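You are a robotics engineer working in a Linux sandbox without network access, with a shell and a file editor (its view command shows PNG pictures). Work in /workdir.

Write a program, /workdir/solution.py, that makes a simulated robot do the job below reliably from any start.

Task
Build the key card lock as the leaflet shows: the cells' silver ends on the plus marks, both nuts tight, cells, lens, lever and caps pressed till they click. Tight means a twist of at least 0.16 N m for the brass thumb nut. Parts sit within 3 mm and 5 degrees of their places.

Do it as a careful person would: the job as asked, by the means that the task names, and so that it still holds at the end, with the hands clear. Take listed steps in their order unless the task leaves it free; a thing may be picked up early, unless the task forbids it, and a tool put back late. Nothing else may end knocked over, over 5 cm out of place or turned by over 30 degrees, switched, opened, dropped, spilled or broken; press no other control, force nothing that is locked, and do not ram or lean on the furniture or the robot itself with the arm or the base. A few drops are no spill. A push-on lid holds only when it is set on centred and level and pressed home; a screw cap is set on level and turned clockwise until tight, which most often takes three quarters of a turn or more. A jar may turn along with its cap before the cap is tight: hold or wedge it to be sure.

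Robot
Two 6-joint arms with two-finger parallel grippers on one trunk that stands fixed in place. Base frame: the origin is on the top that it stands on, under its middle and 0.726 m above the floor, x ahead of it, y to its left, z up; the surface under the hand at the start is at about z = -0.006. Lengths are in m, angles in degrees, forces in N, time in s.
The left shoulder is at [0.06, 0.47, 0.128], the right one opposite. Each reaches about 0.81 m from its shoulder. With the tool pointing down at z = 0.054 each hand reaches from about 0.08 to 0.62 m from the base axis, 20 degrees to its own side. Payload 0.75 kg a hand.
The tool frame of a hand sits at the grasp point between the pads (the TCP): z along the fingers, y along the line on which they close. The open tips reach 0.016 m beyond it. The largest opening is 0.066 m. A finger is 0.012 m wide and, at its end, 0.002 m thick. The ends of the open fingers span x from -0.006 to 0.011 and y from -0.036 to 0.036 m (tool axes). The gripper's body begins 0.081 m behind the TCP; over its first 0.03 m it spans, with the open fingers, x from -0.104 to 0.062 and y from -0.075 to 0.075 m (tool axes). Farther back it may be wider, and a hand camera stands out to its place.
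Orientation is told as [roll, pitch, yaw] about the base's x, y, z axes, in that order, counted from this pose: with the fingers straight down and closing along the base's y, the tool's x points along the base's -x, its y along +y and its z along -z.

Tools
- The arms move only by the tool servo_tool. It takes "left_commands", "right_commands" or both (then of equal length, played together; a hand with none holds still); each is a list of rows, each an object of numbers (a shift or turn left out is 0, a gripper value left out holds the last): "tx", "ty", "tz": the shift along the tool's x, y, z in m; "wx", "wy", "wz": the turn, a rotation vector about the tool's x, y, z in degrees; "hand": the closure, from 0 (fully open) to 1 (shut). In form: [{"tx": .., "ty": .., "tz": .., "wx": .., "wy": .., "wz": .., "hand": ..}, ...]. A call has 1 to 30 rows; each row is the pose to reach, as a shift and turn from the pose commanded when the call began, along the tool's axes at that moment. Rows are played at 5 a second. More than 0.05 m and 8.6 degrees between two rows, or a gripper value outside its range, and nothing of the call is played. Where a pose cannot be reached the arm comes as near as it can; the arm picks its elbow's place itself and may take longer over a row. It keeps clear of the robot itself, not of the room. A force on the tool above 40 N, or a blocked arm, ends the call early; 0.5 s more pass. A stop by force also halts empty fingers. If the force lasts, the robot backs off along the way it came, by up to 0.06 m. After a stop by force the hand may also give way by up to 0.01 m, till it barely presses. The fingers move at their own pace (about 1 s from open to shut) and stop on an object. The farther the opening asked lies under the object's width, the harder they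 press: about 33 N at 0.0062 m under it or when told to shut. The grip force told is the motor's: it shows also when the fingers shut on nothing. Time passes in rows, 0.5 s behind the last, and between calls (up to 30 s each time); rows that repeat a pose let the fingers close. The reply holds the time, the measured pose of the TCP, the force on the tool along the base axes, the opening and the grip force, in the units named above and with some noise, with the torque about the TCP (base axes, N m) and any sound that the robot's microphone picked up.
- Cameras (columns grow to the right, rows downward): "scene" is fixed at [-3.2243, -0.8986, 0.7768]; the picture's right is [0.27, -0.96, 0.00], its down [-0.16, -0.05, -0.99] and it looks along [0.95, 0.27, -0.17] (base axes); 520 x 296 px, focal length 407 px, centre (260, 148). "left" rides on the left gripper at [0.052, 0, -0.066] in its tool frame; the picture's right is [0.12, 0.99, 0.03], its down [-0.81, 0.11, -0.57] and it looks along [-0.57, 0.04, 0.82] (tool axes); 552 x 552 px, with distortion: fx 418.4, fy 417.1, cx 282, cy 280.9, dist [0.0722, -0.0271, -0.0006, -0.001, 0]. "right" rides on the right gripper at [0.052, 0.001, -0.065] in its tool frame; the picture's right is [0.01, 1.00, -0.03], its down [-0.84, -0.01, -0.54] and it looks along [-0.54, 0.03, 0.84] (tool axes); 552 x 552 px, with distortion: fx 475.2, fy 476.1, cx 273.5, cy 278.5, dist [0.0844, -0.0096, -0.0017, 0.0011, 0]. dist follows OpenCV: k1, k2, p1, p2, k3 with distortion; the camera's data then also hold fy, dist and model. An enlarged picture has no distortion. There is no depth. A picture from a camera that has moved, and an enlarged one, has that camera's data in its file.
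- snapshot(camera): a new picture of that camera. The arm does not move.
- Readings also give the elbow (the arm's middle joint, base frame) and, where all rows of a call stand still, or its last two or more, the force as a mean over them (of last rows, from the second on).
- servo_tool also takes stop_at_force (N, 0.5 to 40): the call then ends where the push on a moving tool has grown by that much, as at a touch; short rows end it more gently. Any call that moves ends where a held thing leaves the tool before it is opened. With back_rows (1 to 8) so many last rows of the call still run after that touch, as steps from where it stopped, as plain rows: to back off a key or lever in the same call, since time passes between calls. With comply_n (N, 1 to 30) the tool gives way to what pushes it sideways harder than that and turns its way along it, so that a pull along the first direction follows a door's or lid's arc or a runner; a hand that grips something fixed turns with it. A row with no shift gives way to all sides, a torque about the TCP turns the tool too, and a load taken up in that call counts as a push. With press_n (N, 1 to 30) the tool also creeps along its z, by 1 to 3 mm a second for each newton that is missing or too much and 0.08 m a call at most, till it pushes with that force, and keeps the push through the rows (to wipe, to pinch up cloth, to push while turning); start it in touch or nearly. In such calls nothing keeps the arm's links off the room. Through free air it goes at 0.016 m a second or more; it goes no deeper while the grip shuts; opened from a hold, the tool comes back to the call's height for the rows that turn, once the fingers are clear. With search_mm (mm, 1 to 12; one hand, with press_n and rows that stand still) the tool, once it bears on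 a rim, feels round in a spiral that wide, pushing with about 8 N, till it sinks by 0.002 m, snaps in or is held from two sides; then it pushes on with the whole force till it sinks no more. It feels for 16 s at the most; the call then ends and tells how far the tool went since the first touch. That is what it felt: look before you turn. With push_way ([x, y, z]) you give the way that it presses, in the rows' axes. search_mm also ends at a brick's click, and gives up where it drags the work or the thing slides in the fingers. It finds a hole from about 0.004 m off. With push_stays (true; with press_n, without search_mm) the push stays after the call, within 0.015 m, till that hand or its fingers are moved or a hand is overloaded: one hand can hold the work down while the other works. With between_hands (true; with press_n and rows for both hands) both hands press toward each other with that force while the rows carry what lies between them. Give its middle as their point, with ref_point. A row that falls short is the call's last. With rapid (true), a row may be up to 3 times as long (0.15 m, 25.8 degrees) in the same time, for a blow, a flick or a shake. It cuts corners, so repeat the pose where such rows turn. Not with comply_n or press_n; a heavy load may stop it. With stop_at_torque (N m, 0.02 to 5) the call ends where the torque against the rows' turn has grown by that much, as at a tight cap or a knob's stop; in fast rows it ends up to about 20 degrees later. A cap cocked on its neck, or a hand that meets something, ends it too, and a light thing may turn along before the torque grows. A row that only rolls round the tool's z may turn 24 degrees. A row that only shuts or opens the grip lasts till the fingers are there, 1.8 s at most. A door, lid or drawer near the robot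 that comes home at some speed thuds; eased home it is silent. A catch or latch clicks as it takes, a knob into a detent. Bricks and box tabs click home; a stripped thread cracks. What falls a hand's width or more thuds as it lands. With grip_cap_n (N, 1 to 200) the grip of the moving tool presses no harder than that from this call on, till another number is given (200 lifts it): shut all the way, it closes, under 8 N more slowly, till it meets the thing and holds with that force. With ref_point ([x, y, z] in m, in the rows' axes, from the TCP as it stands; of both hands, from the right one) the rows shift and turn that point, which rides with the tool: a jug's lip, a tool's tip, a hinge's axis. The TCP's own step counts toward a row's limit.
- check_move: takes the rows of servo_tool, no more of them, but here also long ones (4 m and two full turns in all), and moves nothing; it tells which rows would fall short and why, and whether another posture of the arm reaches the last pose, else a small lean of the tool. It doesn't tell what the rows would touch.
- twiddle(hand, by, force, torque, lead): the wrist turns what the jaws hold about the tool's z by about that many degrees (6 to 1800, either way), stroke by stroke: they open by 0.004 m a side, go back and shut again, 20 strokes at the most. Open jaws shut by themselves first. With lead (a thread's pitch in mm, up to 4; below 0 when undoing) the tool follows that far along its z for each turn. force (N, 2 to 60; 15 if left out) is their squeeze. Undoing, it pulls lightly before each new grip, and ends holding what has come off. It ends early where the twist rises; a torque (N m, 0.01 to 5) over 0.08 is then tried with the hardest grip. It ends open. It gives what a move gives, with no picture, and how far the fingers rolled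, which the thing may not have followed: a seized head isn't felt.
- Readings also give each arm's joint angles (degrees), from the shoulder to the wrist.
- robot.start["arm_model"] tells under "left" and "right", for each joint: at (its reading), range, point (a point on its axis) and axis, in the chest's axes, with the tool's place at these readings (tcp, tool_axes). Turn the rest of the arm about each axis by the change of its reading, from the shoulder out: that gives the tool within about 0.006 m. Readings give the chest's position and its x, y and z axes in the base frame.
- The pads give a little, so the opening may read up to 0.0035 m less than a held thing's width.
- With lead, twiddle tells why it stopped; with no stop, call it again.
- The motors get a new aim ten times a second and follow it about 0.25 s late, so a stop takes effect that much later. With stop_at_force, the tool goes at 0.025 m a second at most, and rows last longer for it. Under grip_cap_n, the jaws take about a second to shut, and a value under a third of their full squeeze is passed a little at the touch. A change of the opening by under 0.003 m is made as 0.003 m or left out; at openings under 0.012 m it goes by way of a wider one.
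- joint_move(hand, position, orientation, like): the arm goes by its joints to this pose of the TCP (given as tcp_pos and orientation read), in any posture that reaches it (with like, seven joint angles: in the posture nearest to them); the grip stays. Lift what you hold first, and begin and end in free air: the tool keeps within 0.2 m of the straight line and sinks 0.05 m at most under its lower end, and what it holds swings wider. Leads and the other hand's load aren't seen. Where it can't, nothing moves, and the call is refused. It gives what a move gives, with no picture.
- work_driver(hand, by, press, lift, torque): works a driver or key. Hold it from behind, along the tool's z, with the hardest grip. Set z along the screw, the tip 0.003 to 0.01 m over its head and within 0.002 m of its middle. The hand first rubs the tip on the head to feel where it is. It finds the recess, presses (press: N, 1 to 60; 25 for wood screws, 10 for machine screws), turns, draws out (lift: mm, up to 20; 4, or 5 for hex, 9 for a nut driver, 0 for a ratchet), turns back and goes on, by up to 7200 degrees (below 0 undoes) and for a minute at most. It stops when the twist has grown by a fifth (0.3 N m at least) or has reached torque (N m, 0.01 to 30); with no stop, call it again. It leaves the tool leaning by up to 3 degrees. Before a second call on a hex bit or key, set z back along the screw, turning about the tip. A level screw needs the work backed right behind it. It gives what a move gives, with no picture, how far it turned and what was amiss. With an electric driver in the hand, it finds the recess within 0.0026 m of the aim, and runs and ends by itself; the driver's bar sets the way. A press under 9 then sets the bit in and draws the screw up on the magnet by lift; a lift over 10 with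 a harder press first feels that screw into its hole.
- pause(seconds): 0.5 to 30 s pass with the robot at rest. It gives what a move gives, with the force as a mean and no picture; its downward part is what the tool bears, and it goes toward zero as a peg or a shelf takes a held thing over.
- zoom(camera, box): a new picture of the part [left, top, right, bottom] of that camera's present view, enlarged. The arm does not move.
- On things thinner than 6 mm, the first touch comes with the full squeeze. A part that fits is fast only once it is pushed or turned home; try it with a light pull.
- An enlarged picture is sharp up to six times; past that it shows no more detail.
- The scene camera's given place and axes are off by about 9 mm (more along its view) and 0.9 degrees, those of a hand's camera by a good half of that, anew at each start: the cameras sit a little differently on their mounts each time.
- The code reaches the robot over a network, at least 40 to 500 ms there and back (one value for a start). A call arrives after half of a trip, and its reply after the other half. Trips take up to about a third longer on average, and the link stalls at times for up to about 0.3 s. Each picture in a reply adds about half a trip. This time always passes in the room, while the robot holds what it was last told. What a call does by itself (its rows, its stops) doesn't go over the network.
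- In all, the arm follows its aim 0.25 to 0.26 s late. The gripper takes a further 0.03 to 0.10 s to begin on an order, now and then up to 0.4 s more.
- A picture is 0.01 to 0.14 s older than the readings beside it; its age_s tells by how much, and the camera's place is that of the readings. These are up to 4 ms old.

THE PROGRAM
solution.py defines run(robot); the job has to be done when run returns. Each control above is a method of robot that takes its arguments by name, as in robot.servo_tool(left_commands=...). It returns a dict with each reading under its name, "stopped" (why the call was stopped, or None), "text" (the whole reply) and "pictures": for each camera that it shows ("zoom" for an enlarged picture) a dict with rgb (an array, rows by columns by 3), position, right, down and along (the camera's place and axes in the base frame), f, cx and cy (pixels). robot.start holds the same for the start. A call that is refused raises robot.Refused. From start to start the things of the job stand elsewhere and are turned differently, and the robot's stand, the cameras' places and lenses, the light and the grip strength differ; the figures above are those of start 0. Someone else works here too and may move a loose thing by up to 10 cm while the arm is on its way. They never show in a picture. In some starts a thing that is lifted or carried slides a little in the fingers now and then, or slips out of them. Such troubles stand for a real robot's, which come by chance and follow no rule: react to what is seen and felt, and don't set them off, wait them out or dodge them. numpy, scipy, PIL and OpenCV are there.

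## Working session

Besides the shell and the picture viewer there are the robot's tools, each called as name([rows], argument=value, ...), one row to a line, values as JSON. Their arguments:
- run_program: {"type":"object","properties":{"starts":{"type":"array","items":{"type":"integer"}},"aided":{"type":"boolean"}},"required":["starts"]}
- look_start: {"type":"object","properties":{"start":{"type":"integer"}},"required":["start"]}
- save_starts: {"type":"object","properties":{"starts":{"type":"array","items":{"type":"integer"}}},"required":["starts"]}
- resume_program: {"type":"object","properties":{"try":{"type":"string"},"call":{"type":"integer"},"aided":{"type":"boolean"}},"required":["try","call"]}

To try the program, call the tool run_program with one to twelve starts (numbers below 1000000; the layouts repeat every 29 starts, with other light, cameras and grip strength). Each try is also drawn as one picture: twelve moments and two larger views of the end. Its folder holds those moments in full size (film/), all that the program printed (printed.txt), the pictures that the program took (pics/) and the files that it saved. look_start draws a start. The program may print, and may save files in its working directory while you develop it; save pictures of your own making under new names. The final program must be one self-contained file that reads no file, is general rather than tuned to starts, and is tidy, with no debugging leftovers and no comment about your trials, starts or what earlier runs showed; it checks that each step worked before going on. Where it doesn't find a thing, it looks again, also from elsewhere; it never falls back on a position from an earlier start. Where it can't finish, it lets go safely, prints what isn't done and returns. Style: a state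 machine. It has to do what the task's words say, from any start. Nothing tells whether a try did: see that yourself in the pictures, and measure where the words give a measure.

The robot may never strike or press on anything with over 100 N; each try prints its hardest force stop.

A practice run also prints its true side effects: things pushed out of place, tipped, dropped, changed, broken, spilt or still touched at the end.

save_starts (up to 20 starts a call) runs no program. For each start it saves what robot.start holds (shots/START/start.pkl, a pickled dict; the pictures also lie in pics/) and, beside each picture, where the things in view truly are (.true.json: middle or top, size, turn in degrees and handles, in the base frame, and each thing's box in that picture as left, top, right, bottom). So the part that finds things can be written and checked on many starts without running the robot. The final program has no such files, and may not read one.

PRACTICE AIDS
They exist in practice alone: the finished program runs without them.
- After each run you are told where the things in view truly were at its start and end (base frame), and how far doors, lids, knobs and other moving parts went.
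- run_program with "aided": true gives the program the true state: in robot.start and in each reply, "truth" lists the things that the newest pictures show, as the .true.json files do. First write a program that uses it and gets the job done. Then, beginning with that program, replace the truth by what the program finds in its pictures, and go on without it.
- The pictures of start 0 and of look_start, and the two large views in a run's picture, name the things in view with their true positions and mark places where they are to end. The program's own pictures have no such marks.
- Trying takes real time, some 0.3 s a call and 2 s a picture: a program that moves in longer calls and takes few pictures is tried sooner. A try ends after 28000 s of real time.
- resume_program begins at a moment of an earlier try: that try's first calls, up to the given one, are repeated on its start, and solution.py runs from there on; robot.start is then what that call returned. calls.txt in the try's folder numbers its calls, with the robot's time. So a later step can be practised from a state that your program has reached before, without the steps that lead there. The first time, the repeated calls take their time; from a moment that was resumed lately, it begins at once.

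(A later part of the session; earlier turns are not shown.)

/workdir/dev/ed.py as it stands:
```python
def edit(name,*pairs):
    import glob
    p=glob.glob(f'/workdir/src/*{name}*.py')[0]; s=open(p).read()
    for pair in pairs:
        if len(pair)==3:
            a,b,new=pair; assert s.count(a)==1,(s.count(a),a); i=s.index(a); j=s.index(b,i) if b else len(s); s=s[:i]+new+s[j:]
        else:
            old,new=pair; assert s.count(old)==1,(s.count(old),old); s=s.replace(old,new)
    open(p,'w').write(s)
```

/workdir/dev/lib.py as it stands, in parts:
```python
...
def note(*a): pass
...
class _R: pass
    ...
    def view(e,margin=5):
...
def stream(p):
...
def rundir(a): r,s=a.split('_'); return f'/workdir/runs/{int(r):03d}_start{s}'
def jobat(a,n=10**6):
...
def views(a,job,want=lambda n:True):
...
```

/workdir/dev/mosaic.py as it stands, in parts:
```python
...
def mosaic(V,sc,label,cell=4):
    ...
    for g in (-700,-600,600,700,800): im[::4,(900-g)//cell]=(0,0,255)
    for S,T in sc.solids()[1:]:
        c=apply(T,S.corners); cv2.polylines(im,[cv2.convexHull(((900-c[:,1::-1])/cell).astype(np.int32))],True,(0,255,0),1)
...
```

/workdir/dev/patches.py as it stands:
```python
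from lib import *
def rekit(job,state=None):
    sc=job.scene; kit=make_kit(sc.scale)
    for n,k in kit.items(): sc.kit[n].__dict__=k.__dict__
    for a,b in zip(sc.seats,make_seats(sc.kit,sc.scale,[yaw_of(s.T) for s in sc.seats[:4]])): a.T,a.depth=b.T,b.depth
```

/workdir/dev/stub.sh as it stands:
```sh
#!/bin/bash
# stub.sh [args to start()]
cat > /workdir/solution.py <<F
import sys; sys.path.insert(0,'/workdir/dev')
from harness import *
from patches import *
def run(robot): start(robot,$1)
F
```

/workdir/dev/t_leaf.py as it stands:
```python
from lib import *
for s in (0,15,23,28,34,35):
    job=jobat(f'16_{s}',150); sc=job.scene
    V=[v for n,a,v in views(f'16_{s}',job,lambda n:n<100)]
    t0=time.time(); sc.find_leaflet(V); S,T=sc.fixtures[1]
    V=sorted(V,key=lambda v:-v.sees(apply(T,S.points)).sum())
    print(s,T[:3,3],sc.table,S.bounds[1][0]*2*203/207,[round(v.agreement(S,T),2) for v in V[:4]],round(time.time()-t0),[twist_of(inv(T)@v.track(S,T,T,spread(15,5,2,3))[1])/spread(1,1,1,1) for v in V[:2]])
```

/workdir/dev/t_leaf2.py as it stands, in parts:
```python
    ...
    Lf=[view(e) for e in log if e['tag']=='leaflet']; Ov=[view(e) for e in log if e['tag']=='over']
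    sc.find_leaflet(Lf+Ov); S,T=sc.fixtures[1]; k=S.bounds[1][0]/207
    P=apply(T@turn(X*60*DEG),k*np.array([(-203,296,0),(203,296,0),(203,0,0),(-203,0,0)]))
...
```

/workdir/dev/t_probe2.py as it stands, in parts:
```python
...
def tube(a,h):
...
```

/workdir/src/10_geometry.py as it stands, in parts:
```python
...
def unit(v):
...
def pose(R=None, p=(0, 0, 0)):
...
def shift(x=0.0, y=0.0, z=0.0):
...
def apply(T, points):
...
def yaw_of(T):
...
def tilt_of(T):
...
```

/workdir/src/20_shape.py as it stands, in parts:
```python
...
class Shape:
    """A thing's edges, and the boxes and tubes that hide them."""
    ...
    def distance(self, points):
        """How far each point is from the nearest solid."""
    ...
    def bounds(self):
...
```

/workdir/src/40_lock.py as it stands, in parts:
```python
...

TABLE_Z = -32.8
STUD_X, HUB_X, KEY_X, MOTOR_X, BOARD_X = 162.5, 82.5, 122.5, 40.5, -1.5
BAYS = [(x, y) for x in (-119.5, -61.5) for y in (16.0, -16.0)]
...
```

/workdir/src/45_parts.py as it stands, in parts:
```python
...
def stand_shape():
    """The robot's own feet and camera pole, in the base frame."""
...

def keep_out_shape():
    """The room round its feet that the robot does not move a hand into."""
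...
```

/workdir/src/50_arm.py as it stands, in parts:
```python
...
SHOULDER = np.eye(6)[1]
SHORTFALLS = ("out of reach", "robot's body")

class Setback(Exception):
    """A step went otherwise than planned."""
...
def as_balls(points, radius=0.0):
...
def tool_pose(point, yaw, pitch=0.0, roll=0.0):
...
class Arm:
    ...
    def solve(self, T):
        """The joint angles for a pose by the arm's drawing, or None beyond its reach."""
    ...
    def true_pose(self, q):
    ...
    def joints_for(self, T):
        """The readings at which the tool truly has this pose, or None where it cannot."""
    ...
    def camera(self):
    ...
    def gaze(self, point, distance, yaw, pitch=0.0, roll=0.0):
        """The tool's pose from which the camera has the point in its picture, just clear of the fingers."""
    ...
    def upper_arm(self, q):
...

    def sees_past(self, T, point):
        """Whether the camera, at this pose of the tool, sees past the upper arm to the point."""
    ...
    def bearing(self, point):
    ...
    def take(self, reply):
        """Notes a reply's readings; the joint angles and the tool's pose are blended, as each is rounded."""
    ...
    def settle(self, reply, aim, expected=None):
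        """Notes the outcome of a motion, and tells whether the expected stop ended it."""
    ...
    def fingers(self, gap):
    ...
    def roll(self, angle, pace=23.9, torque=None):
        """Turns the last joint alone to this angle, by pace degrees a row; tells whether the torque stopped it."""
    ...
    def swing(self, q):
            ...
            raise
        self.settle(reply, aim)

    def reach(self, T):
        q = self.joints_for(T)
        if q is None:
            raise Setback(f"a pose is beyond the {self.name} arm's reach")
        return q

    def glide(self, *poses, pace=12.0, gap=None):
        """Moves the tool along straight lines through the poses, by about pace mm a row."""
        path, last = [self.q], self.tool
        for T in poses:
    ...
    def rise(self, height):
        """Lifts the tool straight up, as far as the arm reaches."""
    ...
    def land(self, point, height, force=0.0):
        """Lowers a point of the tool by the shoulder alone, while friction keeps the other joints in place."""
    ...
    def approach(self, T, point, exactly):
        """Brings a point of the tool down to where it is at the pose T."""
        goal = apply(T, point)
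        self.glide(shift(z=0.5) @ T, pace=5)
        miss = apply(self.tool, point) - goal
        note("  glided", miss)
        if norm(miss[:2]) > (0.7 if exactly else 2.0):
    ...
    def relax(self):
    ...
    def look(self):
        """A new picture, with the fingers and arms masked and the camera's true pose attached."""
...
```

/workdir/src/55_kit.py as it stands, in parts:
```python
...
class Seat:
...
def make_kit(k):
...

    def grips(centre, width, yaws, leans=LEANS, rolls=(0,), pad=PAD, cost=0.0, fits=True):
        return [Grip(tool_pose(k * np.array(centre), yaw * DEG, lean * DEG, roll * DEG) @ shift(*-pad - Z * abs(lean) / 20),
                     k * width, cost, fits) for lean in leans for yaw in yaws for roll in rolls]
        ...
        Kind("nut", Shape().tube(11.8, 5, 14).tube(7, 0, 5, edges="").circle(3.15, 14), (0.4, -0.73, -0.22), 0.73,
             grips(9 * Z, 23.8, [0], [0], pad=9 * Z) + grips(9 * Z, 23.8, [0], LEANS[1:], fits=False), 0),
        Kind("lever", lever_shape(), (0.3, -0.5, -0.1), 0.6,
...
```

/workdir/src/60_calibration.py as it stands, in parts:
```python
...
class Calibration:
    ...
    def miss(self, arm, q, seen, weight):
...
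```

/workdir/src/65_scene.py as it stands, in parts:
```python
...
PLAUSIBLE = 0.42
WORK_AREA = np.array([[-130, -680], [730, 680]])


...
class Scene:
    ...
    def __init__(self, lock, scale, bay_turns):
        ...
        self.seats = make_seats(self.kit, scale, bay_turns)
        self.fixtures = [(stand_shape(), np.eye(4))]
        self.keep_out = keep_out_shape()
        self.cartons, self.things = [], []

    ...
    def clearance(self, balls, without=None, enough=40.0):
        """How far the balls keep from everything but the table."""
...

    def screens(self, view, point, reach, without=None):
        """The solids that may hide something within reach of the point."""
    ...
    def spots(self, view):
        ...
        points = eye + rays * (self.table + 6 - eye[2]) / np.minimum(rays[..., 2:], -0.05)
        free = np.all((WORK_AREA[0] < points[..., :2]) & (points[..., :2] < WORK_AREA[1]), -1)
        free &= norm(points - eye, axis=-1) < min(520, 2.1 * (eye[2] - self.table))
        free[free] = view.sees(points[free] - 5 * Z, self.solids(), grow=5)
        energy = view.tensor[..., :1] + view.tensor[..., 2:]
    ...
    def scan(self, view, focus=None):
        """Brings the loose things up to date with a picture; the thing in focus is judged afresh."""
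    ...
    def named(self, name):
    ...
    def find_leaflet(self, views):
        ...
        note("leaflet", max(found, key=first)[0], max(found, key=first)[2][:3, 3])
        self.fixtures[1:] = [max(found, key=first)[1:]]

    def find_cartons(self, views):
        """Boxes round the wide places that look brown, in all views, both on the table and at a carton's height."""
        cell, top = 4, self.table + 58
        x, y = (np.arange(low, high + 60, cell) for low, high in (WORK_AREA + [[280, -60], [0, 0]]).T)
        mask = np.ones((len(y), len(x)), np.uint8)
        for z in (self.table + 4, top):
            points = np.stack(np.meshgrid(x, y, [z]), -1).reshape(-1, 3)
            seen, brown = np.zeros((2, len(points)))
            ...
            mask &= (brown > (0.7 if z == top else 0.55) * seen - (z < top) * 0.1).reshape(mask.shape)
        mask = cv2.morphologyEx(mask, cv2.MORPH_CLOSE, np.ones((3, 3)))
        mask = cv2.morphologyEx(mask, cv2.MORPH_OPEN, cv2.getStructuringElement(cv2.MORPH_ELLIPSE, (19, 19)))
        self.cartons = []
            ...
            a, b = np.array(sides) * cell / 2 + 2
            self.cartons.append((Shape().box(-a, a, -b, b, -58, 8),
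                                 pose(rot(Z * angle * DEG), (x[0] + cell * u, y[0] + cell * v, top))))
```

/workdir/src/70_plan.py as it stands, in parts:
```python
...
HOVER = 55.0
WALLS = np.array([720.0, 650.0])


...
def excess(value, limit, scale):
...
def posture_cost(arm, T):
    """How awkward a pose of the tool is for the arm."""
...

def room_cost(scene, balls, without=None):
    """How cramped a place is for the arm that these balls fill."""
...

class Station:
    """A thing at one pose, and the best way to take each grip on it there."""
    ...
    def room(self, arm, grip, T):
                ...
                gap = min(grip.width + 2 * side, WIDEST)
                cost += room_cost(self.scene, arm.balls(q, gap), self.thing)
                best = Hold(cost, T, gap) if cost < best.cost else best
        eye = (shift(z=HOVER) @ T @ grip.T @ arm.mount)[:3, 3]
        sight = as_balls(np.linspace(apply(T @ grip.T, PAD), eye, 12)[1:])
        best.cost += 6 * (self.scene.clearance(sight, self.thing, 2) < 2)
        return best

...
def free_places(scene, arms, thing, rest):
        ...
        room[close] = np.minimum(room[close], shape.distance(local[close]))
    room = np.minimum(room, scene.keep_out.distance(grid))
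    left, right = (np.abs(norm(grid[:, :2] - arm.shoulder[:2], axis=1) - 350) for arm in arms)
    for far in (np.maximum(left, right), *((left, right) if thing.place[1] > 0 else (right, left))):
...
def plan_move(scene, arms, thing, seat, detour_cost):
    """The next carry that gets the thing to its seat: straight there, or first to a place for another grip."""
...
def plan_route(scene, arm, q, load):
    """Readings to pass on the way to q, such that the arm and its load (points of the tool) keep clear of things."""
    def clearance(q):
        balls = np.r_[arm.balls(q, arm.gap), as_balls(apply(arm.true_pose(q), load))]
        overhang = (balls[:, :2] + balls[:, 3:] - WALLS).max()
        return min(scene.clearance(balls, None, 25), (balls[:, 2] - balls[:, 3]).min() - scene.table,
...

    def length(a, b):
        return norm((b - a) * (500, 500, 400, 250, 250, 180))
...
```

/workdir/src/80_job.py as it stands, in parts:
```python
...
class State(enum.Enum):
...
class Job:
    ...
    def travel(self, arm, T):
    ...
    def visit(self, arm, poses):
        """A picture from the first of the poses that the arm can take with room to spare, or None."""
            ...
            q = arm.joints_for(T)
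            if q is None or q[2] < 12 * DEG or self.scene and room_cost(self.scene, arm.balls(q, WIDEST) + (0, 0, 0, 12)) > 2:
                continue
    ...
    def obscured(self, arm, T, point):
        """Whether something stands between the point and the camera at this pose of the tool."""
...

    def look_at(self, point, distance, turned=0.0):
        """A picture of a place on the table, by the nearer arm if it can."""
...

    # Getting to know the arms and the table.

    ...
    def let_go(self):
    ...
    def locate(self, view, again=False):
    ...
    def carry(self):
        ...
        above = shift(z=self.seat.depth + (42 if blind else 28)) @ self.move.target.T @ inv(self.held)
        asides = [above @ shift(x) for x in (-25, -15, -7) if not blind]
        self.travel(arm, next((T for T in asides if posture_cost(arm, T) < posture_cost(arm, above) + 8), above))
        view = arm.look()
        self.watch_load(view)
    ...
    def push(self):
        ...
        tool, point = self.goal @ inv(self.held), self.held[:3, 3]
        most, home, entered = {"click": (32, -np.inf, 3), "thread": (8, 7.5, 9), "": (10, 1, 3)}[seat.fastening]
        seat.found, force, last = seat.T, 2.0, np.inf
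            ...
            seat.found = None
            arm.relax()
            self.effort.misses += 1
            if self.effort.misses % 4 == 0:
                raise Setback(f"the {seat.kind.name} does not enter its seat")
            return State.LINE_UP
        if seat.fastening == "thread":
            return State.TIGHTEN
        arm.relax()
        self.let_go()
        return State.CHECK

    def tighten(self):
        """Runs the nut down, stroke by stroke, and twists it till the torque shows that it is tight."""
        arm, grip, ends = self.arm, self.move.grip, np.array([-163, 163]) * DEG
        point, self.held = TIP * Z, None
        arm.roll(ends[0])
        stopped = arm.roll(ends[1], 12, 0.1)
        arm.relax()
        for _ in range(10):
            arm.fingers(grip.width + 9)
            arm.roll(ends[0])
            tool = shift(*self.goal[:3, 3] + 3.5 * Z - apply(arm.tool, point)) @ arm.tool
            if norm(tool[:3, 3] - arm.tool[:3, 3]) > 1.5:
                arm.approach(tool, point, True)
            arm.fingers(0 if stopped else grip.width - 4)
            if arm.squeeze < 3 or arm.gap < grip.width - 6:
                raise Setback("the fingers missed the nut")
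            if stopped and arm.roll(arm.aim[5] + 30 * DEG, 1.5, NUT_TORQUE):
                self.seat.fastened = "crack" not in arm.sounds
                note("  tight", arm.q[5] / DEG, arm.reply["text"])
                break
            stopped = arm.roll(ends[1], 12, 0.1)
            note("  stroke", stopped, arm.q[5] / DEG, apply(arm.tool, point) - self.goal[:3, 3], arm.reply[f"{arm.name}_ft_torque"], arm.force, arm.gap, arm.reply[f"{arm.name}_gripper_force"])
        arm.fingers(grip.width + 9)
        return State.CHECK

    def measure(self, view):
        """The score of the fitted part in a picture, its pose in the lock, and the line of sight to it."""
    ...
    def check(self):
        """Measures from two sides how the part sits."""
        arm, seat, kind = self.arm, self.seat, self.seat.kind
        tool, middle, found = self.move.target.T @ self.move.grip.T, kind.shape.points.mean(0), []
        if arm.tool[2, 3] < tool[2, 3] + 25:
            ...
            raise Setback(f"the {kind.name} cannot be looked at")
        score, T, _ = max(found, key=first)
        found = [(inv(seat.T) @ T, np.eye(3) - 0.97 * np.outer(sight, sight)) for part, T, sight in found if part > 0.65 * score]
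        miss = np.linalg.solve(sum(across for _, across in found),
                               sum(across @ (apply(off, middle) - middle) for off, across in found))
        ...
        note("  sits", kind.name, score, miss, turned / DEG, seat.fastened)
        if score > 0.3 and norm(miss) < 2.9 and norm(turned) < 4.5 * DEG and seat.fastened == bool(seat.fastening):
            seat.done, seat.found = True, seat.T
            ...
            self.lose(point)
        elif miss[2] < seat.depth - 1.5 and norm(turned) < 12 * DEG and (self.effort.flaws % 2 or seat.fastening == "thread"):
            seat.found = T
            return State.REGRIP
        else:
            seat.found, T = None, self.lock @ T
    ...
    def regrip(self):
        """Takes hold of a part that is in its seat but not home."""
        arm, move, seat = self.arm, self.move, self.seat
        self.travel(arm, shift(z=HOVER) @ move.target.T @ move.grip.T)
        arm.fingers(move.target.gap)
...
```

View /workdir/view/a.png

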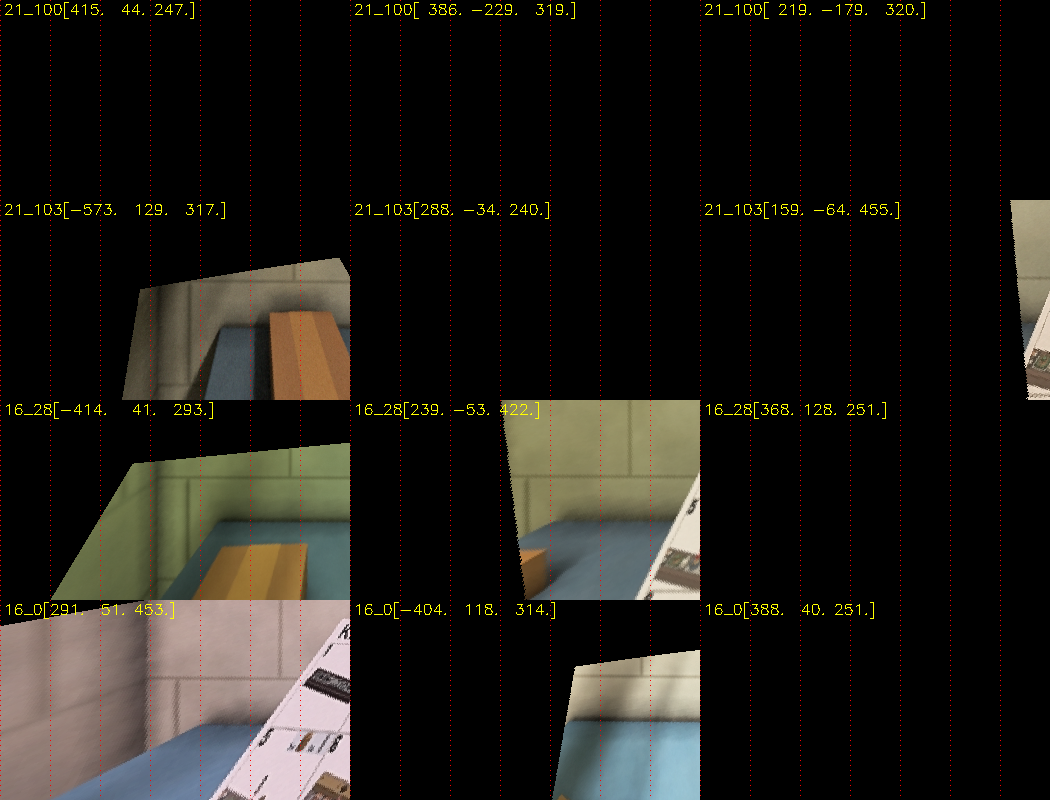

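```bash
cd /workdir/dev && cat > e.py <<'E'
from ed import edit
edit('parts',
("TABLE_Z = -32.8\n","TABLE_Z, TABLE_EDGES = -32.8, np.array([[-650, -352], [638, 445]])\n"),
("def keep_out_shape():",None,'''def walls_shape():
    """The walls behind the table and to its left, in the lock's frame."""
    return Shape().box(-1200, 1200, 452, 900, -200, 900, "").box(-1200, -770, -900, 900, -200, 900, "")


'''))
edit('kit',("""             grips(9 * Z, 23.8, [0], [0], pad=9 * Z) + grips(9 * Z, 23.8, [0], LEANS[1:], fits=False), 0),""",
"""             grips(8 * Z, 23.8, [0]), 0),"""),
("rolls=(0,), pad=PAD, cost","rolls=(0,), cost"),("shift(*-pad - Z","shift(*-PAD - Z"))
edit('arm',
("""SHORTFALLS =""","""KEEP_OUT = Shape().tube(109, -15, 82, edges="")
SHORTFALLS ="""),
("    def sees_past(self",'''    def own_room(self, q, balls):
        """How far the hand among these balls keeps from where the robot does not let it go: its foot and upper arm."""
        hand, upper = balls[:-7], self.upper_arm(q)
        return min((KEEP_OUT.distance(hand[:, :3] - self.shoulder * (1, 1, 0)) - hand[:, 3]).min(),
                   (norm(hand[-30:, None, :3] - upper[:, :3], axis=2) - hand[-30:, 3:] - upper[:, 3]).min() + 20)

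    def sees_past(self'''),
("""            raise
        self.settle(reply, aim)
""","""            raise
        self.settle(reply, aim)
        self.confirm(q, 16)

    def confirm(self, q, tolerance):
        \"\"\"Makes sure that nothing has kept the tool from getting to these readings.\"\"\"
        note("   off", norm((self.true_pose(q) - self.tool)[:3, 3]), norm(self.force))
        if norm((self.true_pose(q) - self.tool)[:3, 3]) > tolerance:
            self.shunned.append(q)
            raise Setback(f"something is in the {self.name} arm's way")
"""),
("""        self.glide(shift(z=0.5) @ T, pace=5)
""","""        self.glide(shift(z=0.5) @ T, pace=5)
        self.confirm(self.reach(T), 8)
"""))
edit('scene',
("WORK_AREA = np.array([[-130, -680], [730, 680]])\n",""),
("""        self.fixtures = [(stand_shape(), np.eye(4))]
        self.keep_out = keep_out_shape()
""","""        self.fixtures = [(stand_shape(), np.eye(4)), (walls_shape(), lock)]
"""),
("self.fixtures[1:] =","self.fixtures[2:] ="),
("""        free = np.all((WORK_AREA[0] < points[..., :2]) & (points[..., :2] < WORK_AREA[1]), -1)
        free &= norm(points - eye, axis=-1) < min(520, 2.1 * (eye[2] - self.table))
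""","""        free = (self.inland(points) > 0) & (norm(points - eye, axis=-1) < min(520, 2.1 * (eye[2] - self.table)))
"""),
("    def screens(self",'''    def inland(self, points):
        """How far within the table's edges the points are."""
        local = apply(inv(self.lock), points)[..., :2]
        return np.minimum(local - TABLE_EDGES[0], TABLE_EDGES[1] - local).min(-1)

    def screens(self'''),
("""        x, y = (np.arange(low, high + 60, cell) for low, high in (WORK_AREA + [[280, -60], [0, 0]]).T)
""","""        x, y = np.arange(-680, 680, cell), np.arange(-100, 460, cell)
"""),
("points = np.stack(np.meshgrid(x, y, [z]), -1).reshape(-1, 3)","points = apply(self.lock, np.stack(np.meshgrid(x, y, [z - self.lock[2, 3]]), -1).reshape(-1, 3))"),
("""            self.cartons.append((Shape().box(-a, a, -b, b, -58, 8),
                                 pose(rot(Z * angle * DEG), (x[0] + cell * u, y[0] + cell * v, top))))
""","""            T = pose(rot(Z * angle * DEG), (x[0] + cell * u, y[0] + cell * v, top - self.lock[2, 3]))
            self.cartons.append((Shape().box(-a, a, -b, b, -58, 8), self.lock @ T))
"""))
edit('plan',
("WALLS = np.array([720.0, 650.0])\n",""),
("def room_cost(","class Station:",'''def room_cost(scene, arm, q, gap, without=None, margin=0.0):
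    """How cramped the arm is at these readings."""
    balls = arm.balls(q, gap)
    own_room = arm.own_room(q, balls)
    balls[:, 3] += margin + 6 * (balls[:, 3] > 10)
    above = (balls[:, 2] - balls[:, 3]).min() - scene.table
    return excess(5, scene.clearance(balls, without, 5), 2) + excess(0, above, 1) + excess(12, own_room, 2)


'''),
("room_cost(self.scene, arm.balls(q, gap), self.thing)","room_cost(self.scene, arm, q, gap, self.thing)"),
("""        eye = (shift(z=HOVER) @ T @ grip.T @ arm.mount)[:3, 3]
        sight = as_balls(np.linspace(apply(T @ grip.T, PAD), eye, 12)[1:])
        best.cost += 6 * (self.scene.clearance(sight, self.thing, 2) < 2)
""","""        above = shift(z=HOVER) @ T @ grip.T
        sight = as_balls(np.linspace(apply(T @ grip.T, PAD), (above @ arm.mount)[:3, 3], 12)[1:])
        best.cost += 6 * (self.scene.clearance(sight, self.thing, 2) < 2)
        if (q := arm.joints_for(above)) is not None:
            best.cost += room_cost(self.scene, arm, q, 50, self.thing, 5)
"""),
("    room = np.minimum(room, scene.keep_out.distance(grid))\n","    room = np.minimum(room, scene.inland(grid))\n"),
("""        balls = np.r_[arm.balls(q, arm.gap), as_balls(apply(arm.true_pose(q), load))]
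""","    def length(a, b):","""        own = arm.balls(q, arm.gap)
        balls = np.r_[own, as_balls(apply(arm.true_pose(q), load))]
        return min(scene.clearance(balls, None, 25), (balls[:, 2] - balls[:, 3]).min() - scene.table, arm.own_room(q, own) + 8)

"""))
edit('job',
("room_cost(self.scene, arm.balls(q, WIDEST) + (0, 0, 0, 12)) > 2","room_cost(self.scene, arm, q, WIDEST, margin=12) > 2"),
("    def look_at(self","    # Getting to know",'''    def look_at(self, point, distance, turned=0.0, unlike=()):
        """A picture of a point, by the nearer arm if it can, from another side than some earlier views."""
        sides = [unit(view.camera[:3, 3] - point) for view in unlike]
        for arm in sorted(self.arms, key=lambda arm: norm(arm.shoulder - point) - 80 * (arm is self.arm)):
            poses = [arm.gaze(point, part * distance, arm.bearing(point) + turned + arm.side * yaw * DEG, pitch * DEG)
                     for part in (1, 0.85, 1.3) for yaw in (0, 60, -60, 110, -110) for pitch in (10, 0, 22, -12, -25)]
            poses = [T for T in poses if posture_cost(arm, T) < 12
                     and all(unit((T @ arm.mount)[:3, 3] - point) @ side < np.cos(40 * DEG) for side in sides)]
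            if poses:
                self.use(arm)
                if view := self.visit(arm, sorted(poses, key=lambda T: self.obscured(arm, T, point))):
                    return view
        return None

'''),
("""        asides = [above @ shift(x) for x in (-25, -15, -7) if not blind]
        self.travel(arm, next((T for T in asides if posture_cost(arm, T) < posture_cost(arm, above) + 8), above))
""","""        asides = (T for T in (above @ shift(x) for x in (-25, -15, -7) if not blind)
                  if posture_cost(arm, T) < posture_cost(arm, above) + 8
                  and room_cost(self.scene, arm, arm.reach(T), arm.gap, margin=5) < 2)
        self.travel(arm, next(asides, above))
"""),
("""        if seat.fastening == "thread":
            return State.TIGHTEN
        arm.relax()
        self.let_go()
        return State.CHECK
""","    def measure(self",'''        arm.relax()
        self.let_go()
        arm.rise(40)
        return State.TIGHTEN if seat.fastening == "thread" else State.CHECK

    def tighten(self):
        """Runs the nut down with the wrist, stroke by stroke, and twists it till the torque shows that it is tight."""
        stud, width, point, ends = self.move.target.T[:3, 3], self.move.grip.width, TIP * Z, np.array([-162, 162]) * DEG
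        arm = min(self.arms, key=lambda arm: norm(arm.shoulder - stud))
        self.use(arm)
        self.travel(arm, tool_pose(stud + 65 * Z, arm.bearing(stud)))
        arm.fingers(width + 12)
        self.locate(arm.look())
        height, stopped, arm.sounds = 7.5, False, ""
        for _ in range(10):
            arm.roll(ends[0])
            tool = tool_pose(self.goal[:3, 3] + height * Z + point, yaw_of(arm.tool) + np.pi)
            if norm((apply(tool, point) - apply(arm.tool, point)) * (1, 1, 0.6)) > 1.5:
                arm.approach(tool, point, True)
            arm.fingers(0 if stopped else width - 4)
            if arm.squeeze < 3 or arm.gap < width - 6:
                raise Setback("the fingers missed the nut")
            if stopped and arm.roll(arm.aim[5] + 30 * DEG, 1.5, NUT_TORQUE):
                self.seat.fastened = "crack" not in arm.sounds
                note("  tight", arm.q[5] / DEG, arm.sounds)
                break
            if height > 4:
                height -= 1
                arm.land(point, apply(arm.tool, point)[2] - 1)
            stopped = arm.roll(ends[1], 12, 0.1)
            note("  stroke", stopped, arm.q[5] / DEG, apply(arm.tool, point) - self.goal[:3, 3], arm.reply[f"{arm.name}_ft_torque"], arm.force, arm.gap, arm.squeeze)
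            arm.fingers(width + 9)
        arm.fingers(width + 9)
        arm.rise(40)
        return State.CHECK

'''),
("""        arm, seat, kind = self.arm, self.seat, self.seat.kind
        tool, middle""","        score, T, _ = max(found",'''        seat, kind, views, found = self.seat, self.seat.kind, [], []
        middle = kind.shape.points.mean(0)
        point = apply(self.scene.lock @ seat.T, middle)
        while len(views) < 2 and (view := self.look_at(point, 175, 25 * DEG * self.effort.flaws, views)):
            views.append(view)
            found.append(self.measure(view))
        if not found:
            raise Setback(f"the {kind.name} cannot be looked at")
'''),
("np.linalg.solve(sum(across for _, across in found),","np.linalg.solve(sum(across for _, across in found) + 0.04 * np.eye(3),"),
("norm(miss) < 2.9","norm(miss) < 2.6"),
("""        elif miss[2] < seat.depth - 1.5 and norm(turned) < 12 * DEG and (self.effort.flaws % 2 or seat.fastening == "thread"):
            seat.found = T
            return State.REGRIP
""","""        elif seat.fastening == "thread" and norm(miss[:2]) < 2:
            return State.TIGHTEN
        elif miss[2] < seat.depth - 2 and norm(turned) < 12 * DEG and self.effort.flaws % 2:
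            seat.found = T
            return State.REGRIP
"""),
("""        arm, move, seat = self.arm, self.move, self.seat
        self.travel(arm, shift(z=HOVER)""","""        arm, move, seat = self.move.arm, self.move, self.seat
        self.use(arm)
        self.travel(arm, shift(z=HOVER)"""),
("(8, 7.5, 9)","(8, 8, 9)"),
)
E
python e.py; cat > t_clear.py <<'E'
from lib import *
# clearance of all recorded joint moves before the survey's end, and of the nut's roll
for a in sys.argv[1:]:
    n0=min(k for k in (int(os.path.basename(f)[:-4]) for f in glob.glob(rundir(a)+'/st/*.pkl')) if k>0); job=jobat(a,n0); sc=job.scene
    if len(sc.fixtures)==2: sc.fixtures.insert(1,(walls_shape(),sc.lock))
    res=[]; last=None
    for n,name,k,x in stream(rundir(a)+'/rec.pkl'):
        if n>n0: break
        if name=='snapshot' or isinstance(x,str): continue
        if name=='joint_move' and last:
            arm=job.arms[k['hand']=='right']; arm.take(last); q0=arm.q; arm.take(x)
            res.append((round(min(sc.clearance(arm.balls(q,66),None,60) for q in np.linspace(q0,arm.q,20))),n))
        last=x
    nut=[]
    for seat in sc.seats[12:14]:
        p=(sc.lock@seat.T)[:3,3]; arm=min(job.arms,key=lambda arm:norm(arm.shoulder-p)); q=arm.joints_for(tool_pose(p+18*Z,arm.bearing(p)))
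        nut.append((round(min(sc.clearance(arm.balls(np.r_[q[:5],r],40)[-37:],None,90) for r in np.linspace(-2.85,2.85,30))),round(q[2]/DEG)))
    print(a,sorted(res)[:5],nut,apply(inv(sc.lock),sc.fixtures[2][1][:3,3]).round(),round((yaw_of(sc.fixtures[2][1])-yaw_of(sc.lock))/DEG),round(sc.fixtures[2][0].bounds[1][0]))
E
python t_clear.py 21_100 21_101 21_102 21_103 16_0 16_23 16_28 16_34 16_35
```

```text
Traceback (most recent call last):
  File "/workdir/dev/e.py", line 2, in <module>
    edit('parts',
    ~~~~^^^^^^^^^
  File "/workdir/dev/ed.py", line 8, in edit
    old,new=pair; assert s.count(old)==1,(s.count(old),old); s=s.replace(old,new)
                         ^^^^^^^^^^^^^^^
AssertionError: (0, 'TABLE_Z = -32.8\n')
Traceback (most recent call last):
  File "/workdir/dev/t_clear.py", line 5, in <module>
    if len(sc.fixtures)==2: sc.fixtures.insert(1,(walls_shape(),sc.lock))
                                                  ^^^^^^^^^^^
NameError: name 'walls_shape' is not defined. Did you mean: 'cell_shape'?
```

```bash
cd /workdir/dev && python - <<'E'
s=open('e.py').read()
s=s.replace("edit('parts',\n(\"TABLE_Z","edit('lock',\n(\"TABLE_Z").replace("""[638, 445]])\\n"),
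("def keep_out""","""[638, 445]])\\n"))
edit('parts',("def keep_out""")
open('e.py','w').write(s)
E
python e.py && python t_clear.py 21_100 21_101 21_102 21_103 16_0 16_23 16_28 16_34 16_35
```

```text
21_100 [(20, 51), (33, 53), (42, 15), (42, 49), (44, 17)] [(77, 119), (78, 86)] [ 40. 213. -29.] -5 207
21_101 [(48, 77), (53, 15), (54, 17), (54, 35), (54, 79)] [(77, 110), (77, 100)] [ 14. 231. -31.] 3 201
21_102 [(40, 53), (45, 55), (46, 77), (51, 79), (57, 35)] [(77, 113), (77, 100)] [-15. 231. -30.] 2 207
21_103 [(38, 85), (38, 87), (43, 93), (44, 35), (45, 37)] [(78, 100), (79, 112)] [ -8. 208. -28.] 1 229
16_0 [(22, 61), (22, 63), (34, 15), (35, 17), (43, 37)] [(77, 113), (78, 96)] [-62. 216. -26.] -4 201
16_23 [(45, 15), (46, 17), (51, 23), (56, 21), (58, 19)] [(78, 109), (78, 96)] [ 62. 194. -28.] 3 217
16_28 [(-27, 61), (-27, 63), (29, 59), (39, 37), (42, 41)] [(77, 114), (78, 101)] [ -6. 215. -28.] 0 209
16_34 [(41, 53), (46, 55), (48, 35), (50, 37), (52, 77)] [(77, 110), (78, 102)] [-13. 236. -35.] 0 201
16_35 [(33, 61), (33, 63), (45, 77), (50, 79), (54, 15)] [(76, 122), (77, 99)] [-37. 219. -25.] 1 201
```

```bash
cd /workdir/dev && sed -i 's/sc.fixtures\[1\]/sc.fixtures[2]/' t_leaf.py t_leaf2.py && sed -i 's/sc.solids()\[1:\]/sc.solids()[2:]/' mosaic.py && ./stub.sh "stop=lambda s,j:j.effort.setbacks>6 or j.effort.searches>1" && cat > t_smoke.py <<'E'
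from lib import *
from patches import *
a='21_101'; n0=min(k for k in (int(os.path.basename(f)[:-4]) for f in glob.glob(rundir(a)+'/st/*.pkl')) if k>0); job=jobat(a,n0); sc=job.scene; rekit(job)
sc.fixtures.insert(1,(walls_shape(),sc.lock)); V=[v for n,_,v in views(a,job,lambda n:45<n<=n0)]
sc.find_cartons(V); print([(T[:2,3],S.bounds[1]) for S,T in sc.cartons]); sc.scan(V[3])
for th in sc.named('cell'):
    t0=time.time(); m=plan_move(sc,job.arms,th,sc.seats[3],14); print(th.place,m.cost,m.seat is not None,180-tilt_of(m.source.T@m.grip.T)/DEG,time.time()-t0)
print(len(plan_route(sc,m.arm,m.arm.reach(shift(z=55)@m.source.T@m.grip.T),np.zeros((0,3)))))
E
python t_smoke.py
```

```text
[(array([ 779.94, -587.39]), array([54., 24.,  8.])), (array([ 595.78, -453.77]), array([120. ,  55.2,   8. ])), (array([454.38, 604.32]), array([ 60.94, 133.5 ,   8.  ]))]
[132.6  254.53   0.12] 1.770145377224335 True 0.09706093207907429 0.03085947036743164
[ 347.44 -374.74   -1.22] 2.0348144670049466 True 0.045668355534076 0.03519392013549805
[  61.44 -119.09   -0.45] 2.0345657619528565 True 0.0476674360922118 0.040282487869262695
[ 141.95 -353.1    -0.74] 29.73686532188102 False 20.054072395581244 5.02106237411499
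1
```

```bash
cd /workdir/dev && cat > e.py <<'E'
from ed import edit
edit('scene',("""        mask = cv2.morphologyEx(mask, cv2.MORPH_CLOSE, np.ones((3, 3)))
""","""        mask = cv2.morphologyEx(mask, cv2.MORPH_CLOSE, np.ones((3, 3))) & (self.inland(points) > -8).reshape(mask.shape)
"""))
E
python e.py; python t_smoke.py | head -1
```

```text
[(array([ 595.78, -453.77]), array([120. ,  55.2,   8. ])), (array([454.38, 604.32]), array([ 60.94, 133.5 ,   8.  ]))]
```

run_program(starts=[100,101,102,103,104,105], aided=true)

```text
start 100: the program ran to its end; ended at 979 s after 617 calls; force stops 0; side effects: none; picture: runs/023_start100/film.png
truly, at the start (base frame, m): circuit board middle [0.152, 0.128, -0.002], turned -6.0 degrees; reader coil middle [0.073, -0.262, -0.003], turned -135.0 degrees; lock motor middle [0.433, -0.35, 0.0], turned -40.0 degrees; lever hub middle [0.154, -0.21, 0.0], turned -34.0 degrees; spring ring middle [0.143, 0.033, -0.003], turned -6.0 degrees; square spindle middle [0.295, -0.203, 0.021], turned -9.0 degrees; lock cover middle [0.392, 0.057, 0.008], turned 90.0 degrees; orange lock cell middle [0.224, -0.281, -0.002], turned -151.0 degrees; orange lock cell middle [0.218, 0.2, -0.002], turned 133.0 degrees; orange lock cell middle [0.499, 0.305, -0.002], turned 93.0 degrees; brass thumb nut middle [0.196, 0.493, -0.002], turned 15.0 degrees; brass thumb nut middle [0.123, -0.136, -0.002], turned 41.0 degrees; reader lens middle [0.347, -0.295, -0.002], turned 6.0 degrees; door lever middle [0.452, -0.266, 0.002], turned -14.0 degrees; lever cap middle [0.307, 0.372, -0.003], turned 62.0 degrees; wooden spindle holder middle [0.295, -0.203, 0.002], turned -117.0 degrees
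truly, at the end (base frame, m): lock cover middle [0.285, 0.096, 0.037], turned -97.0 degrees; brass thumb nut middle [0.411, 0.382, 0.001], turned -28.0 degrees; brass thumb nut middle [0.305, 0.248, 0.055], turned -38.0 degrees; reader lens middle [0.347, -0.295, -0.002], turned 6.0 degrees; keyhole cap middle [0.36, 0.525, -0.003], turned 167.0 degrees; door lever middle [0.452, -0.266, 0.002], turned -14.0 degrees; lever cap middle [0.307, 0.372, -0.003], turned 62.0 degrees; carton of blank cards middle [0.473, -0.477, 0.022], turned -94.0 degrees; wooden spindle holder middle [0.294, -0.203, 0.002], turned -109.0 degrees; carton of spare cells middle [0.573, 0.624, 0.019], turned -89.0 degrees
pick: the cell has moved
inspect: the cell is not where it was
carry: the left arm stopped: stopped (left hand): the held thing left the tool; the commanded pose is now the measured one
sim 978 real 1208 cpu 139

start 101: the program ran to its end; ended at 1468 s after 792 calls; force stops 0; side effects: none; picture: runs/023_start101/film.png
truly, at the start (base frame, m): circuit board middle [0.29, 0.293, 0.001], turned 87.0 degrees; reader coil middle [0.222, 0.026, -0.001], turned -31.0 degrees; lock motor middle [0.2, 0.327, 0.003], turned -141.0 degrees; lever hub middle [0.465, -0.242, 0.002], turned 112.0 degrees; spring ring middle [0.241, 0.506, -0.001], turned 142.0 degrees; key cylinder middle [0.493, 0.36, 0.005], turned -77.0 degrees; lock cover middle [0.428, 0.059, 0.011], turned -93.0 degrees; orange lock cell middle [0.133, 0.252, 0.0], turned 75.0 degrees; orange lock cell middle [0.057, -0.122, 0.0], turned 91.0 degrees; orange lock cell middle [0.134, -0.353, 0.0], turned -146.0 degrees; orange lock cell middle [0.339, -0.379, 0.0], turned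 9.0 degrees; brass thumb nut middle [0.221, -0.082, 0.0], turned 96.0 degrees; brass thumb nut middle [0.184, -0.212, 0.0], turned 78.0 degrees; reader lens middle [0.307, -0.493, 0.0], turned 170.0 degrees; keyhole cap middle [0.337, 0.414, -0.001], turned -37.0 degrees; door lever middle [0.566, -0.233, 0.005], turned -30.0 degrees
truly, at the end (base frame, m): lock cover middle [0.29, 0.005, 0.04], turned -83.0 degrees; brass thumb nut middle [0.271, 0.163, 0.059], turned 25.0 degrees; brass thumb nut middle [0.31, -0.155, 0.059], turned 31.0 degrees; reader lens middle [0.29, 0.006, 0.059], turned -137.0 degrees; keyhole cap middle [0.305, -0.115, 0.059], turned -179.0 degrees; door lever middle [0.251, -0.082, 0.072], turned -83.0 degrees; lever cap middle [0.3, -0.076, 0.092], turned -170.0 degrees; wooden spindle holder middle [0.29, -0.297, 0.004], turned -111.0 degrees; carton of spare cells middle [0.455, 0.597, 0.025], turned -80.0 degrees; carton of blank cards middle [0.593, -0.459, 0.021], turned -135.0 degrees
pick: the cell has moved
inspect: the cell is not where it was
The lock is built.
sim 1468 real 1766 cpu 162

start 102: the program ran to its end; ended at 1366 s after 844 calls; force stops 0; side effects: none; picture: runs/023_start102/film.png
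truly, at the start (base frame, m): circuit board middle [0.514, 0.337, 0.006], turned -139.0 degrees; lock motor middle [0.546, -0.281, 0.008], turned 17.0 degrees; spring ring middle [0.228, -0.416, 0.004], turned -130.0 degrees; square spindle middle [0.331, -0.216, 0.03], turned -64.0 degrees; key cylinder middle [0.258, -0.201, 0.01], turned 13.0 degrees; lock cover middle [0.424, 0.116, 0.016], turned 87.0 degrees; orange lock cell middle [0.257, -0.288, 0.005], turned 109.0 degrees; orange lock cell middle [0.542, 0.419, 0.005], turned -18.0 degrees; reader lens middle [0.359, 0.42, 0.005], turned 49.0 degrees; door lever middle [0.409, -0.168, 0.018], turned -180.0 degrees; lever cap middle [0.398, -0.279, 0.004], turned -180.0 degrees; wooden spindle holder middle [0.331, -0.216, 0.009], turned -81.0 degrees; card lock leaflet middle [0.607, 0.051, 0.127], turned -88.0 degrees
truly, at the end (base frame, m): lock cover middle [0.284, 0.039, 0.047], turned -91.0 degrees; reader lens middle [0.284, 0.041, 0.066], turned 13.0 degrees; door lever middle [0.23, -0.045, 0.08], turned -90.0 degrees; carton of blank cards middle [0.446, -0.478, 0.026], turned -83.0 degrees; wooden spindle holder middle [0.332, -0.216, 0.009], turned -79.0 degrees; carton of spare cells middle [0.497, 0.589, 0.03], turned -104.0 degrees
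inspect: the nut is not where it was
The lock is built.
sim 1366 real 1909 cpu 128

start 103: the program ran to its end; ended at 1479 s after 823 calls; force stops 0; side effects: none; picture: runs/023_start103/film.png
truly, at the start (base frame, m): circuit board middle [0.431, -0.298, 0.004], turned 8.0 degrees; reader coil middle [0.322, -0.253, 0.002], turned -129.0 degrees; lock motor middle [0.136, -0.052, 0.006], turned 111.0 degrees; lever hub middle [0.03, 0.11, 0.006], turned 12.0 degrees; spring ring middle [0.154, -0.124, 0.002], turned 7.0 degrees; square spindle middle [0.391, -0.22, 0.026], turned 119.0 degrees; key cylinder middle [0.494, 0.361, 0.008], turned -136.0 degrees; lock cover middle [0.38, 0.01, 0.013], turned -88.0 degrees; orange lock cell middle [0.348, 0.268, 0.004], turned 180.0 degrees; orange lock cell middle [0.454, -0.202, 0.004], turned -149.0 degrees; orange lock cell middle [0.246, 0.183, 0.004], turned -67.0 degrees; orange lock cell middle [0.328, -0.303, 0.004], turned 140.0 degrees; brass thumb nut middle [0.043, 0.248, 0.004], turned -164.0 degrees; brass thumb nut middle [0.371, -0.342, 0.004], turned 121.0 degrees; reader lens middle [0.268, 0.267, 0.003], turned -76.0 degrees; keyhole cap middle [0.073, 0.011, 0.003], turned -132.0 degrees
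truly, at the end (base frame, m): lock cover middle [0.262, -0.045, 0.042], turned -79.0 degrees; brass thumb nut middle [0.29, -0.195, 0.06], turned 170.0 degrees; brass thumb nut middle [0.234, 0.103, 0.06], turned 108.0 degrees; reader lens middle [0.268, 0.267, 0.003], turned -76.0 degrees; keyhole cap middle [0.073, 0.011, 0.003], turned -132.0 degrees; door lever middle [0.225, -0.134, 0.063], turned -79.0 degrees; carton of spare cells middle [0.465, 0.51, 0.026], turned -78.0 degrees; wooden spindle holder middle [0.391, -0.22, 0.007], turned -64.0 degrees
inspect: the hub needs another grip
sim 1478 real 1849 cpu 138

start 104: the program ran to its end; ended at 354 s after 235 calls; force stops 0; side effects: none; picture: runs/023_start104/film.png
truly, at the start (base frame, m): circuit board middle [0.404, 0.275, 0.001], turned 50.0 degrees; reader coil middle [0.66, -0.301, -0.001], turned 138.0 degrees; lock motor middle [0.189, 0.452, 0.003], turned 37.0 degrees; lever hub middle [0.295, -0.334, 0.003], turned 163.0 degrees; spring ring middle [0.184, 0.182, -0.001], turned 56.0 degrees; square spindle middle [0.505, -0.253, 0.024], turned -7.0 degrees; lock cover middle [0.424, -0.013, 0.011], turned -80.0 degrees; orange lock cell middle [0.376, -0.335, 0.001], turned -1.0 degrees; orange lock cell middle [0.337, 0.293, 0.001], turned -71.0 degrees; orange lock cell middle [0.48, 0.175, 0.001], turned -81.0 degrees; orange lock cell middle [0.139, 0.265, 0.001], turned -85.0 degrees; brass thumb nut middle [0.097, 0.106, 0.001], turned 162.0 degrees; brass thumb nut middle [0.414, -0.27, 0.001], turned 59.0 degrees; reader lens middle [0.448, 0.33, 0.0], turned 157.0 degrees; keyhole cap middle [0.587, -0.212, 0.0], turned 168.0 degrees; door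 lever middle [0.414, -0.532, 0.005], turned -119.0 degrees
truly, at the end (base frame, m): circuit board middle [0.404, 0.275, 0.001], turned 50.0 degrees; reader coil middle [0.66, -0.301, -0.001], turned 138.0 degrees; lock motor middle [0.189, 0.452, 0.003], turned 37.0 degrees; lever hub middle [0.317, -0.098, 0.035], turned -83.0 degrees; spring ring middle [0.184, 0.182, -0.001], turned 56.0 degrees; lock cover middle [0.424, -0.013, 0.011], turned -80.0 degrees; orange lock cell middle [0.317, 0.037, 0.035], turned -83.0 degrees; orange lock cell middle [0.28, 0.089, 0.036], turned -83.0 degrees; orange lock cell middle [0.286, 0.033, 0.036], turned -83.0 degrees; orange lock cell middle [0.31, 0.093, 0.036], turned -83.0 degrees; brass thumb nut middle [0.097, 0.106, 0.001], turned 162.0 degrees; reader lens middle [0.448, 0.33, 0.0], turned 157.0 degrees; door lever middle [0.414, -0.532, 0.005], turned -119.0 degrees; lever cap middle [0.063, -0.298, 0.0], turned 60.0 degrees; carton of spare cells middle [0.422, 0.548, 0.023], turned -67.0 degrees; wooden spindle holder middle [0.505, -0.253, 0.005], turned -82.0 degrees
inspect: the cell is not where it was
inspect: it found no way there; nothing moved
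inspect: it found no way there; nothing moved
inspect: it found no way there; nothing moved
inspect: it found no way there; nothing moved
inspect: it found no way there; nothing moved
inspect: it found no way there; nothing moved
inspect: it found no way there; nothing moved
sim 335 real 525 cpu 98

start 105: the program ran to its end; ended at 548 s after 289 calls; force stops 0; side effects: none; picture: runs/023_start105/film.png
truly, at the start (base frame, m): circuit board middle [0.451, 0.264, 0.007], turned -156.0 degrees; reader coil middle [0.237, -0.397, 0.005], turned -154.0 degrees; lock motor middle [0.507, 0.369, 0.009], turned -59.0 degrees; lever hub middle [0.13, 0.291, 0.008], turned -168.0 degrees; spring ring middle [0.199, -0.034, 0.005], turned -113.0 degrees; lock cover middle [0.373, -0.018, 0.016], turned -84.0 degrees; orange lock cell middle [0.067, 0.229, 0.006], turned 161.0 degrees; orange lock cell middle [0.098, 0.063, 0.006], turned 171.0 degrees; orange lock cell middle [0.155, -0.384, 0.006], turned -179.0 degrees; brass thumb nut middle [0.286, 0.243, 0.007], turned -30.0 degrees; reader lens middle [0.279, 0.331, 0.006], turned -10.0 degrees; door lever middle [0.408, -0.31, 0.018], turned -170.0 degrees; lever cap middle [0.231, 0.159, 0.006], turned 77.0 degrees; card lock leaflet middle [0.566, -0.02, 0.143], turned -92.0 degrees; wooden spindle holder middle [0.222, -0.325, 0.01], turned -131.0 degrees
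truly, at the end (base frame, m): circuit board middle [0.451, 0.264, 0.007], turned -156.0 degrees; reader coil middle [0.237, -0.397, 0.005], turned -154.0 degrees; lock motor middle [0.507, 0.369, 0.009], turned -59.0 degrees; lever hub middle [0.13, 0.291, 0.008], turned -168.0 degrees; spring ring middle [0.199, -0.034, 0.005], turned -113.0 degrees; square spindle middle [0.222, -0.325, 0.029], turned -23.0 degrees; lock cover middle [0.373, -0.018, 0.016], turned -84.0 degrees; orange lock cell middle [0.297, 0.064, 0.04], turned -88.0 degrees; orange lock cell middle [0.299, 0.008, 0.04], turned -89.0 degrees; orange lock cell middle [0.155, -0.384, 0.006], turned -179.0 degrees; orange lock cell middle [0.267, 0.063, 0.041], turned -88.0 degrees; brass thumb nut middle [0.286, 0.243, 0.007], turned -30.0 degrees; brass thumb nut middle [0.354, -0.447, 0.007], turned 110.0 degrees; reader lens middle [0.279, 0.331, 0.006], turned -10.0 degrees; keyhole cap middle [0.346, -0.343, 0.006], turned 15.0 degrees; door lever middle [0.408, -0.31, 0.018], turned -170.0 degrees
carry: the left arm stopped: stopped (left hand): the held thing left the tool; the commanded pose is now the measured one
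inspect: it found no way there; nothing moved
inspect: it found no way there; nothing moved
inspect: it found no way there; nothing moved
inspect: it found no way there; nothing moved
inspect: it found no way there; nothing moved
inspect: it found no way there; nothing moved
inspect: it found no way there; nothing moved
sim 496 real 729 cpu 162
```

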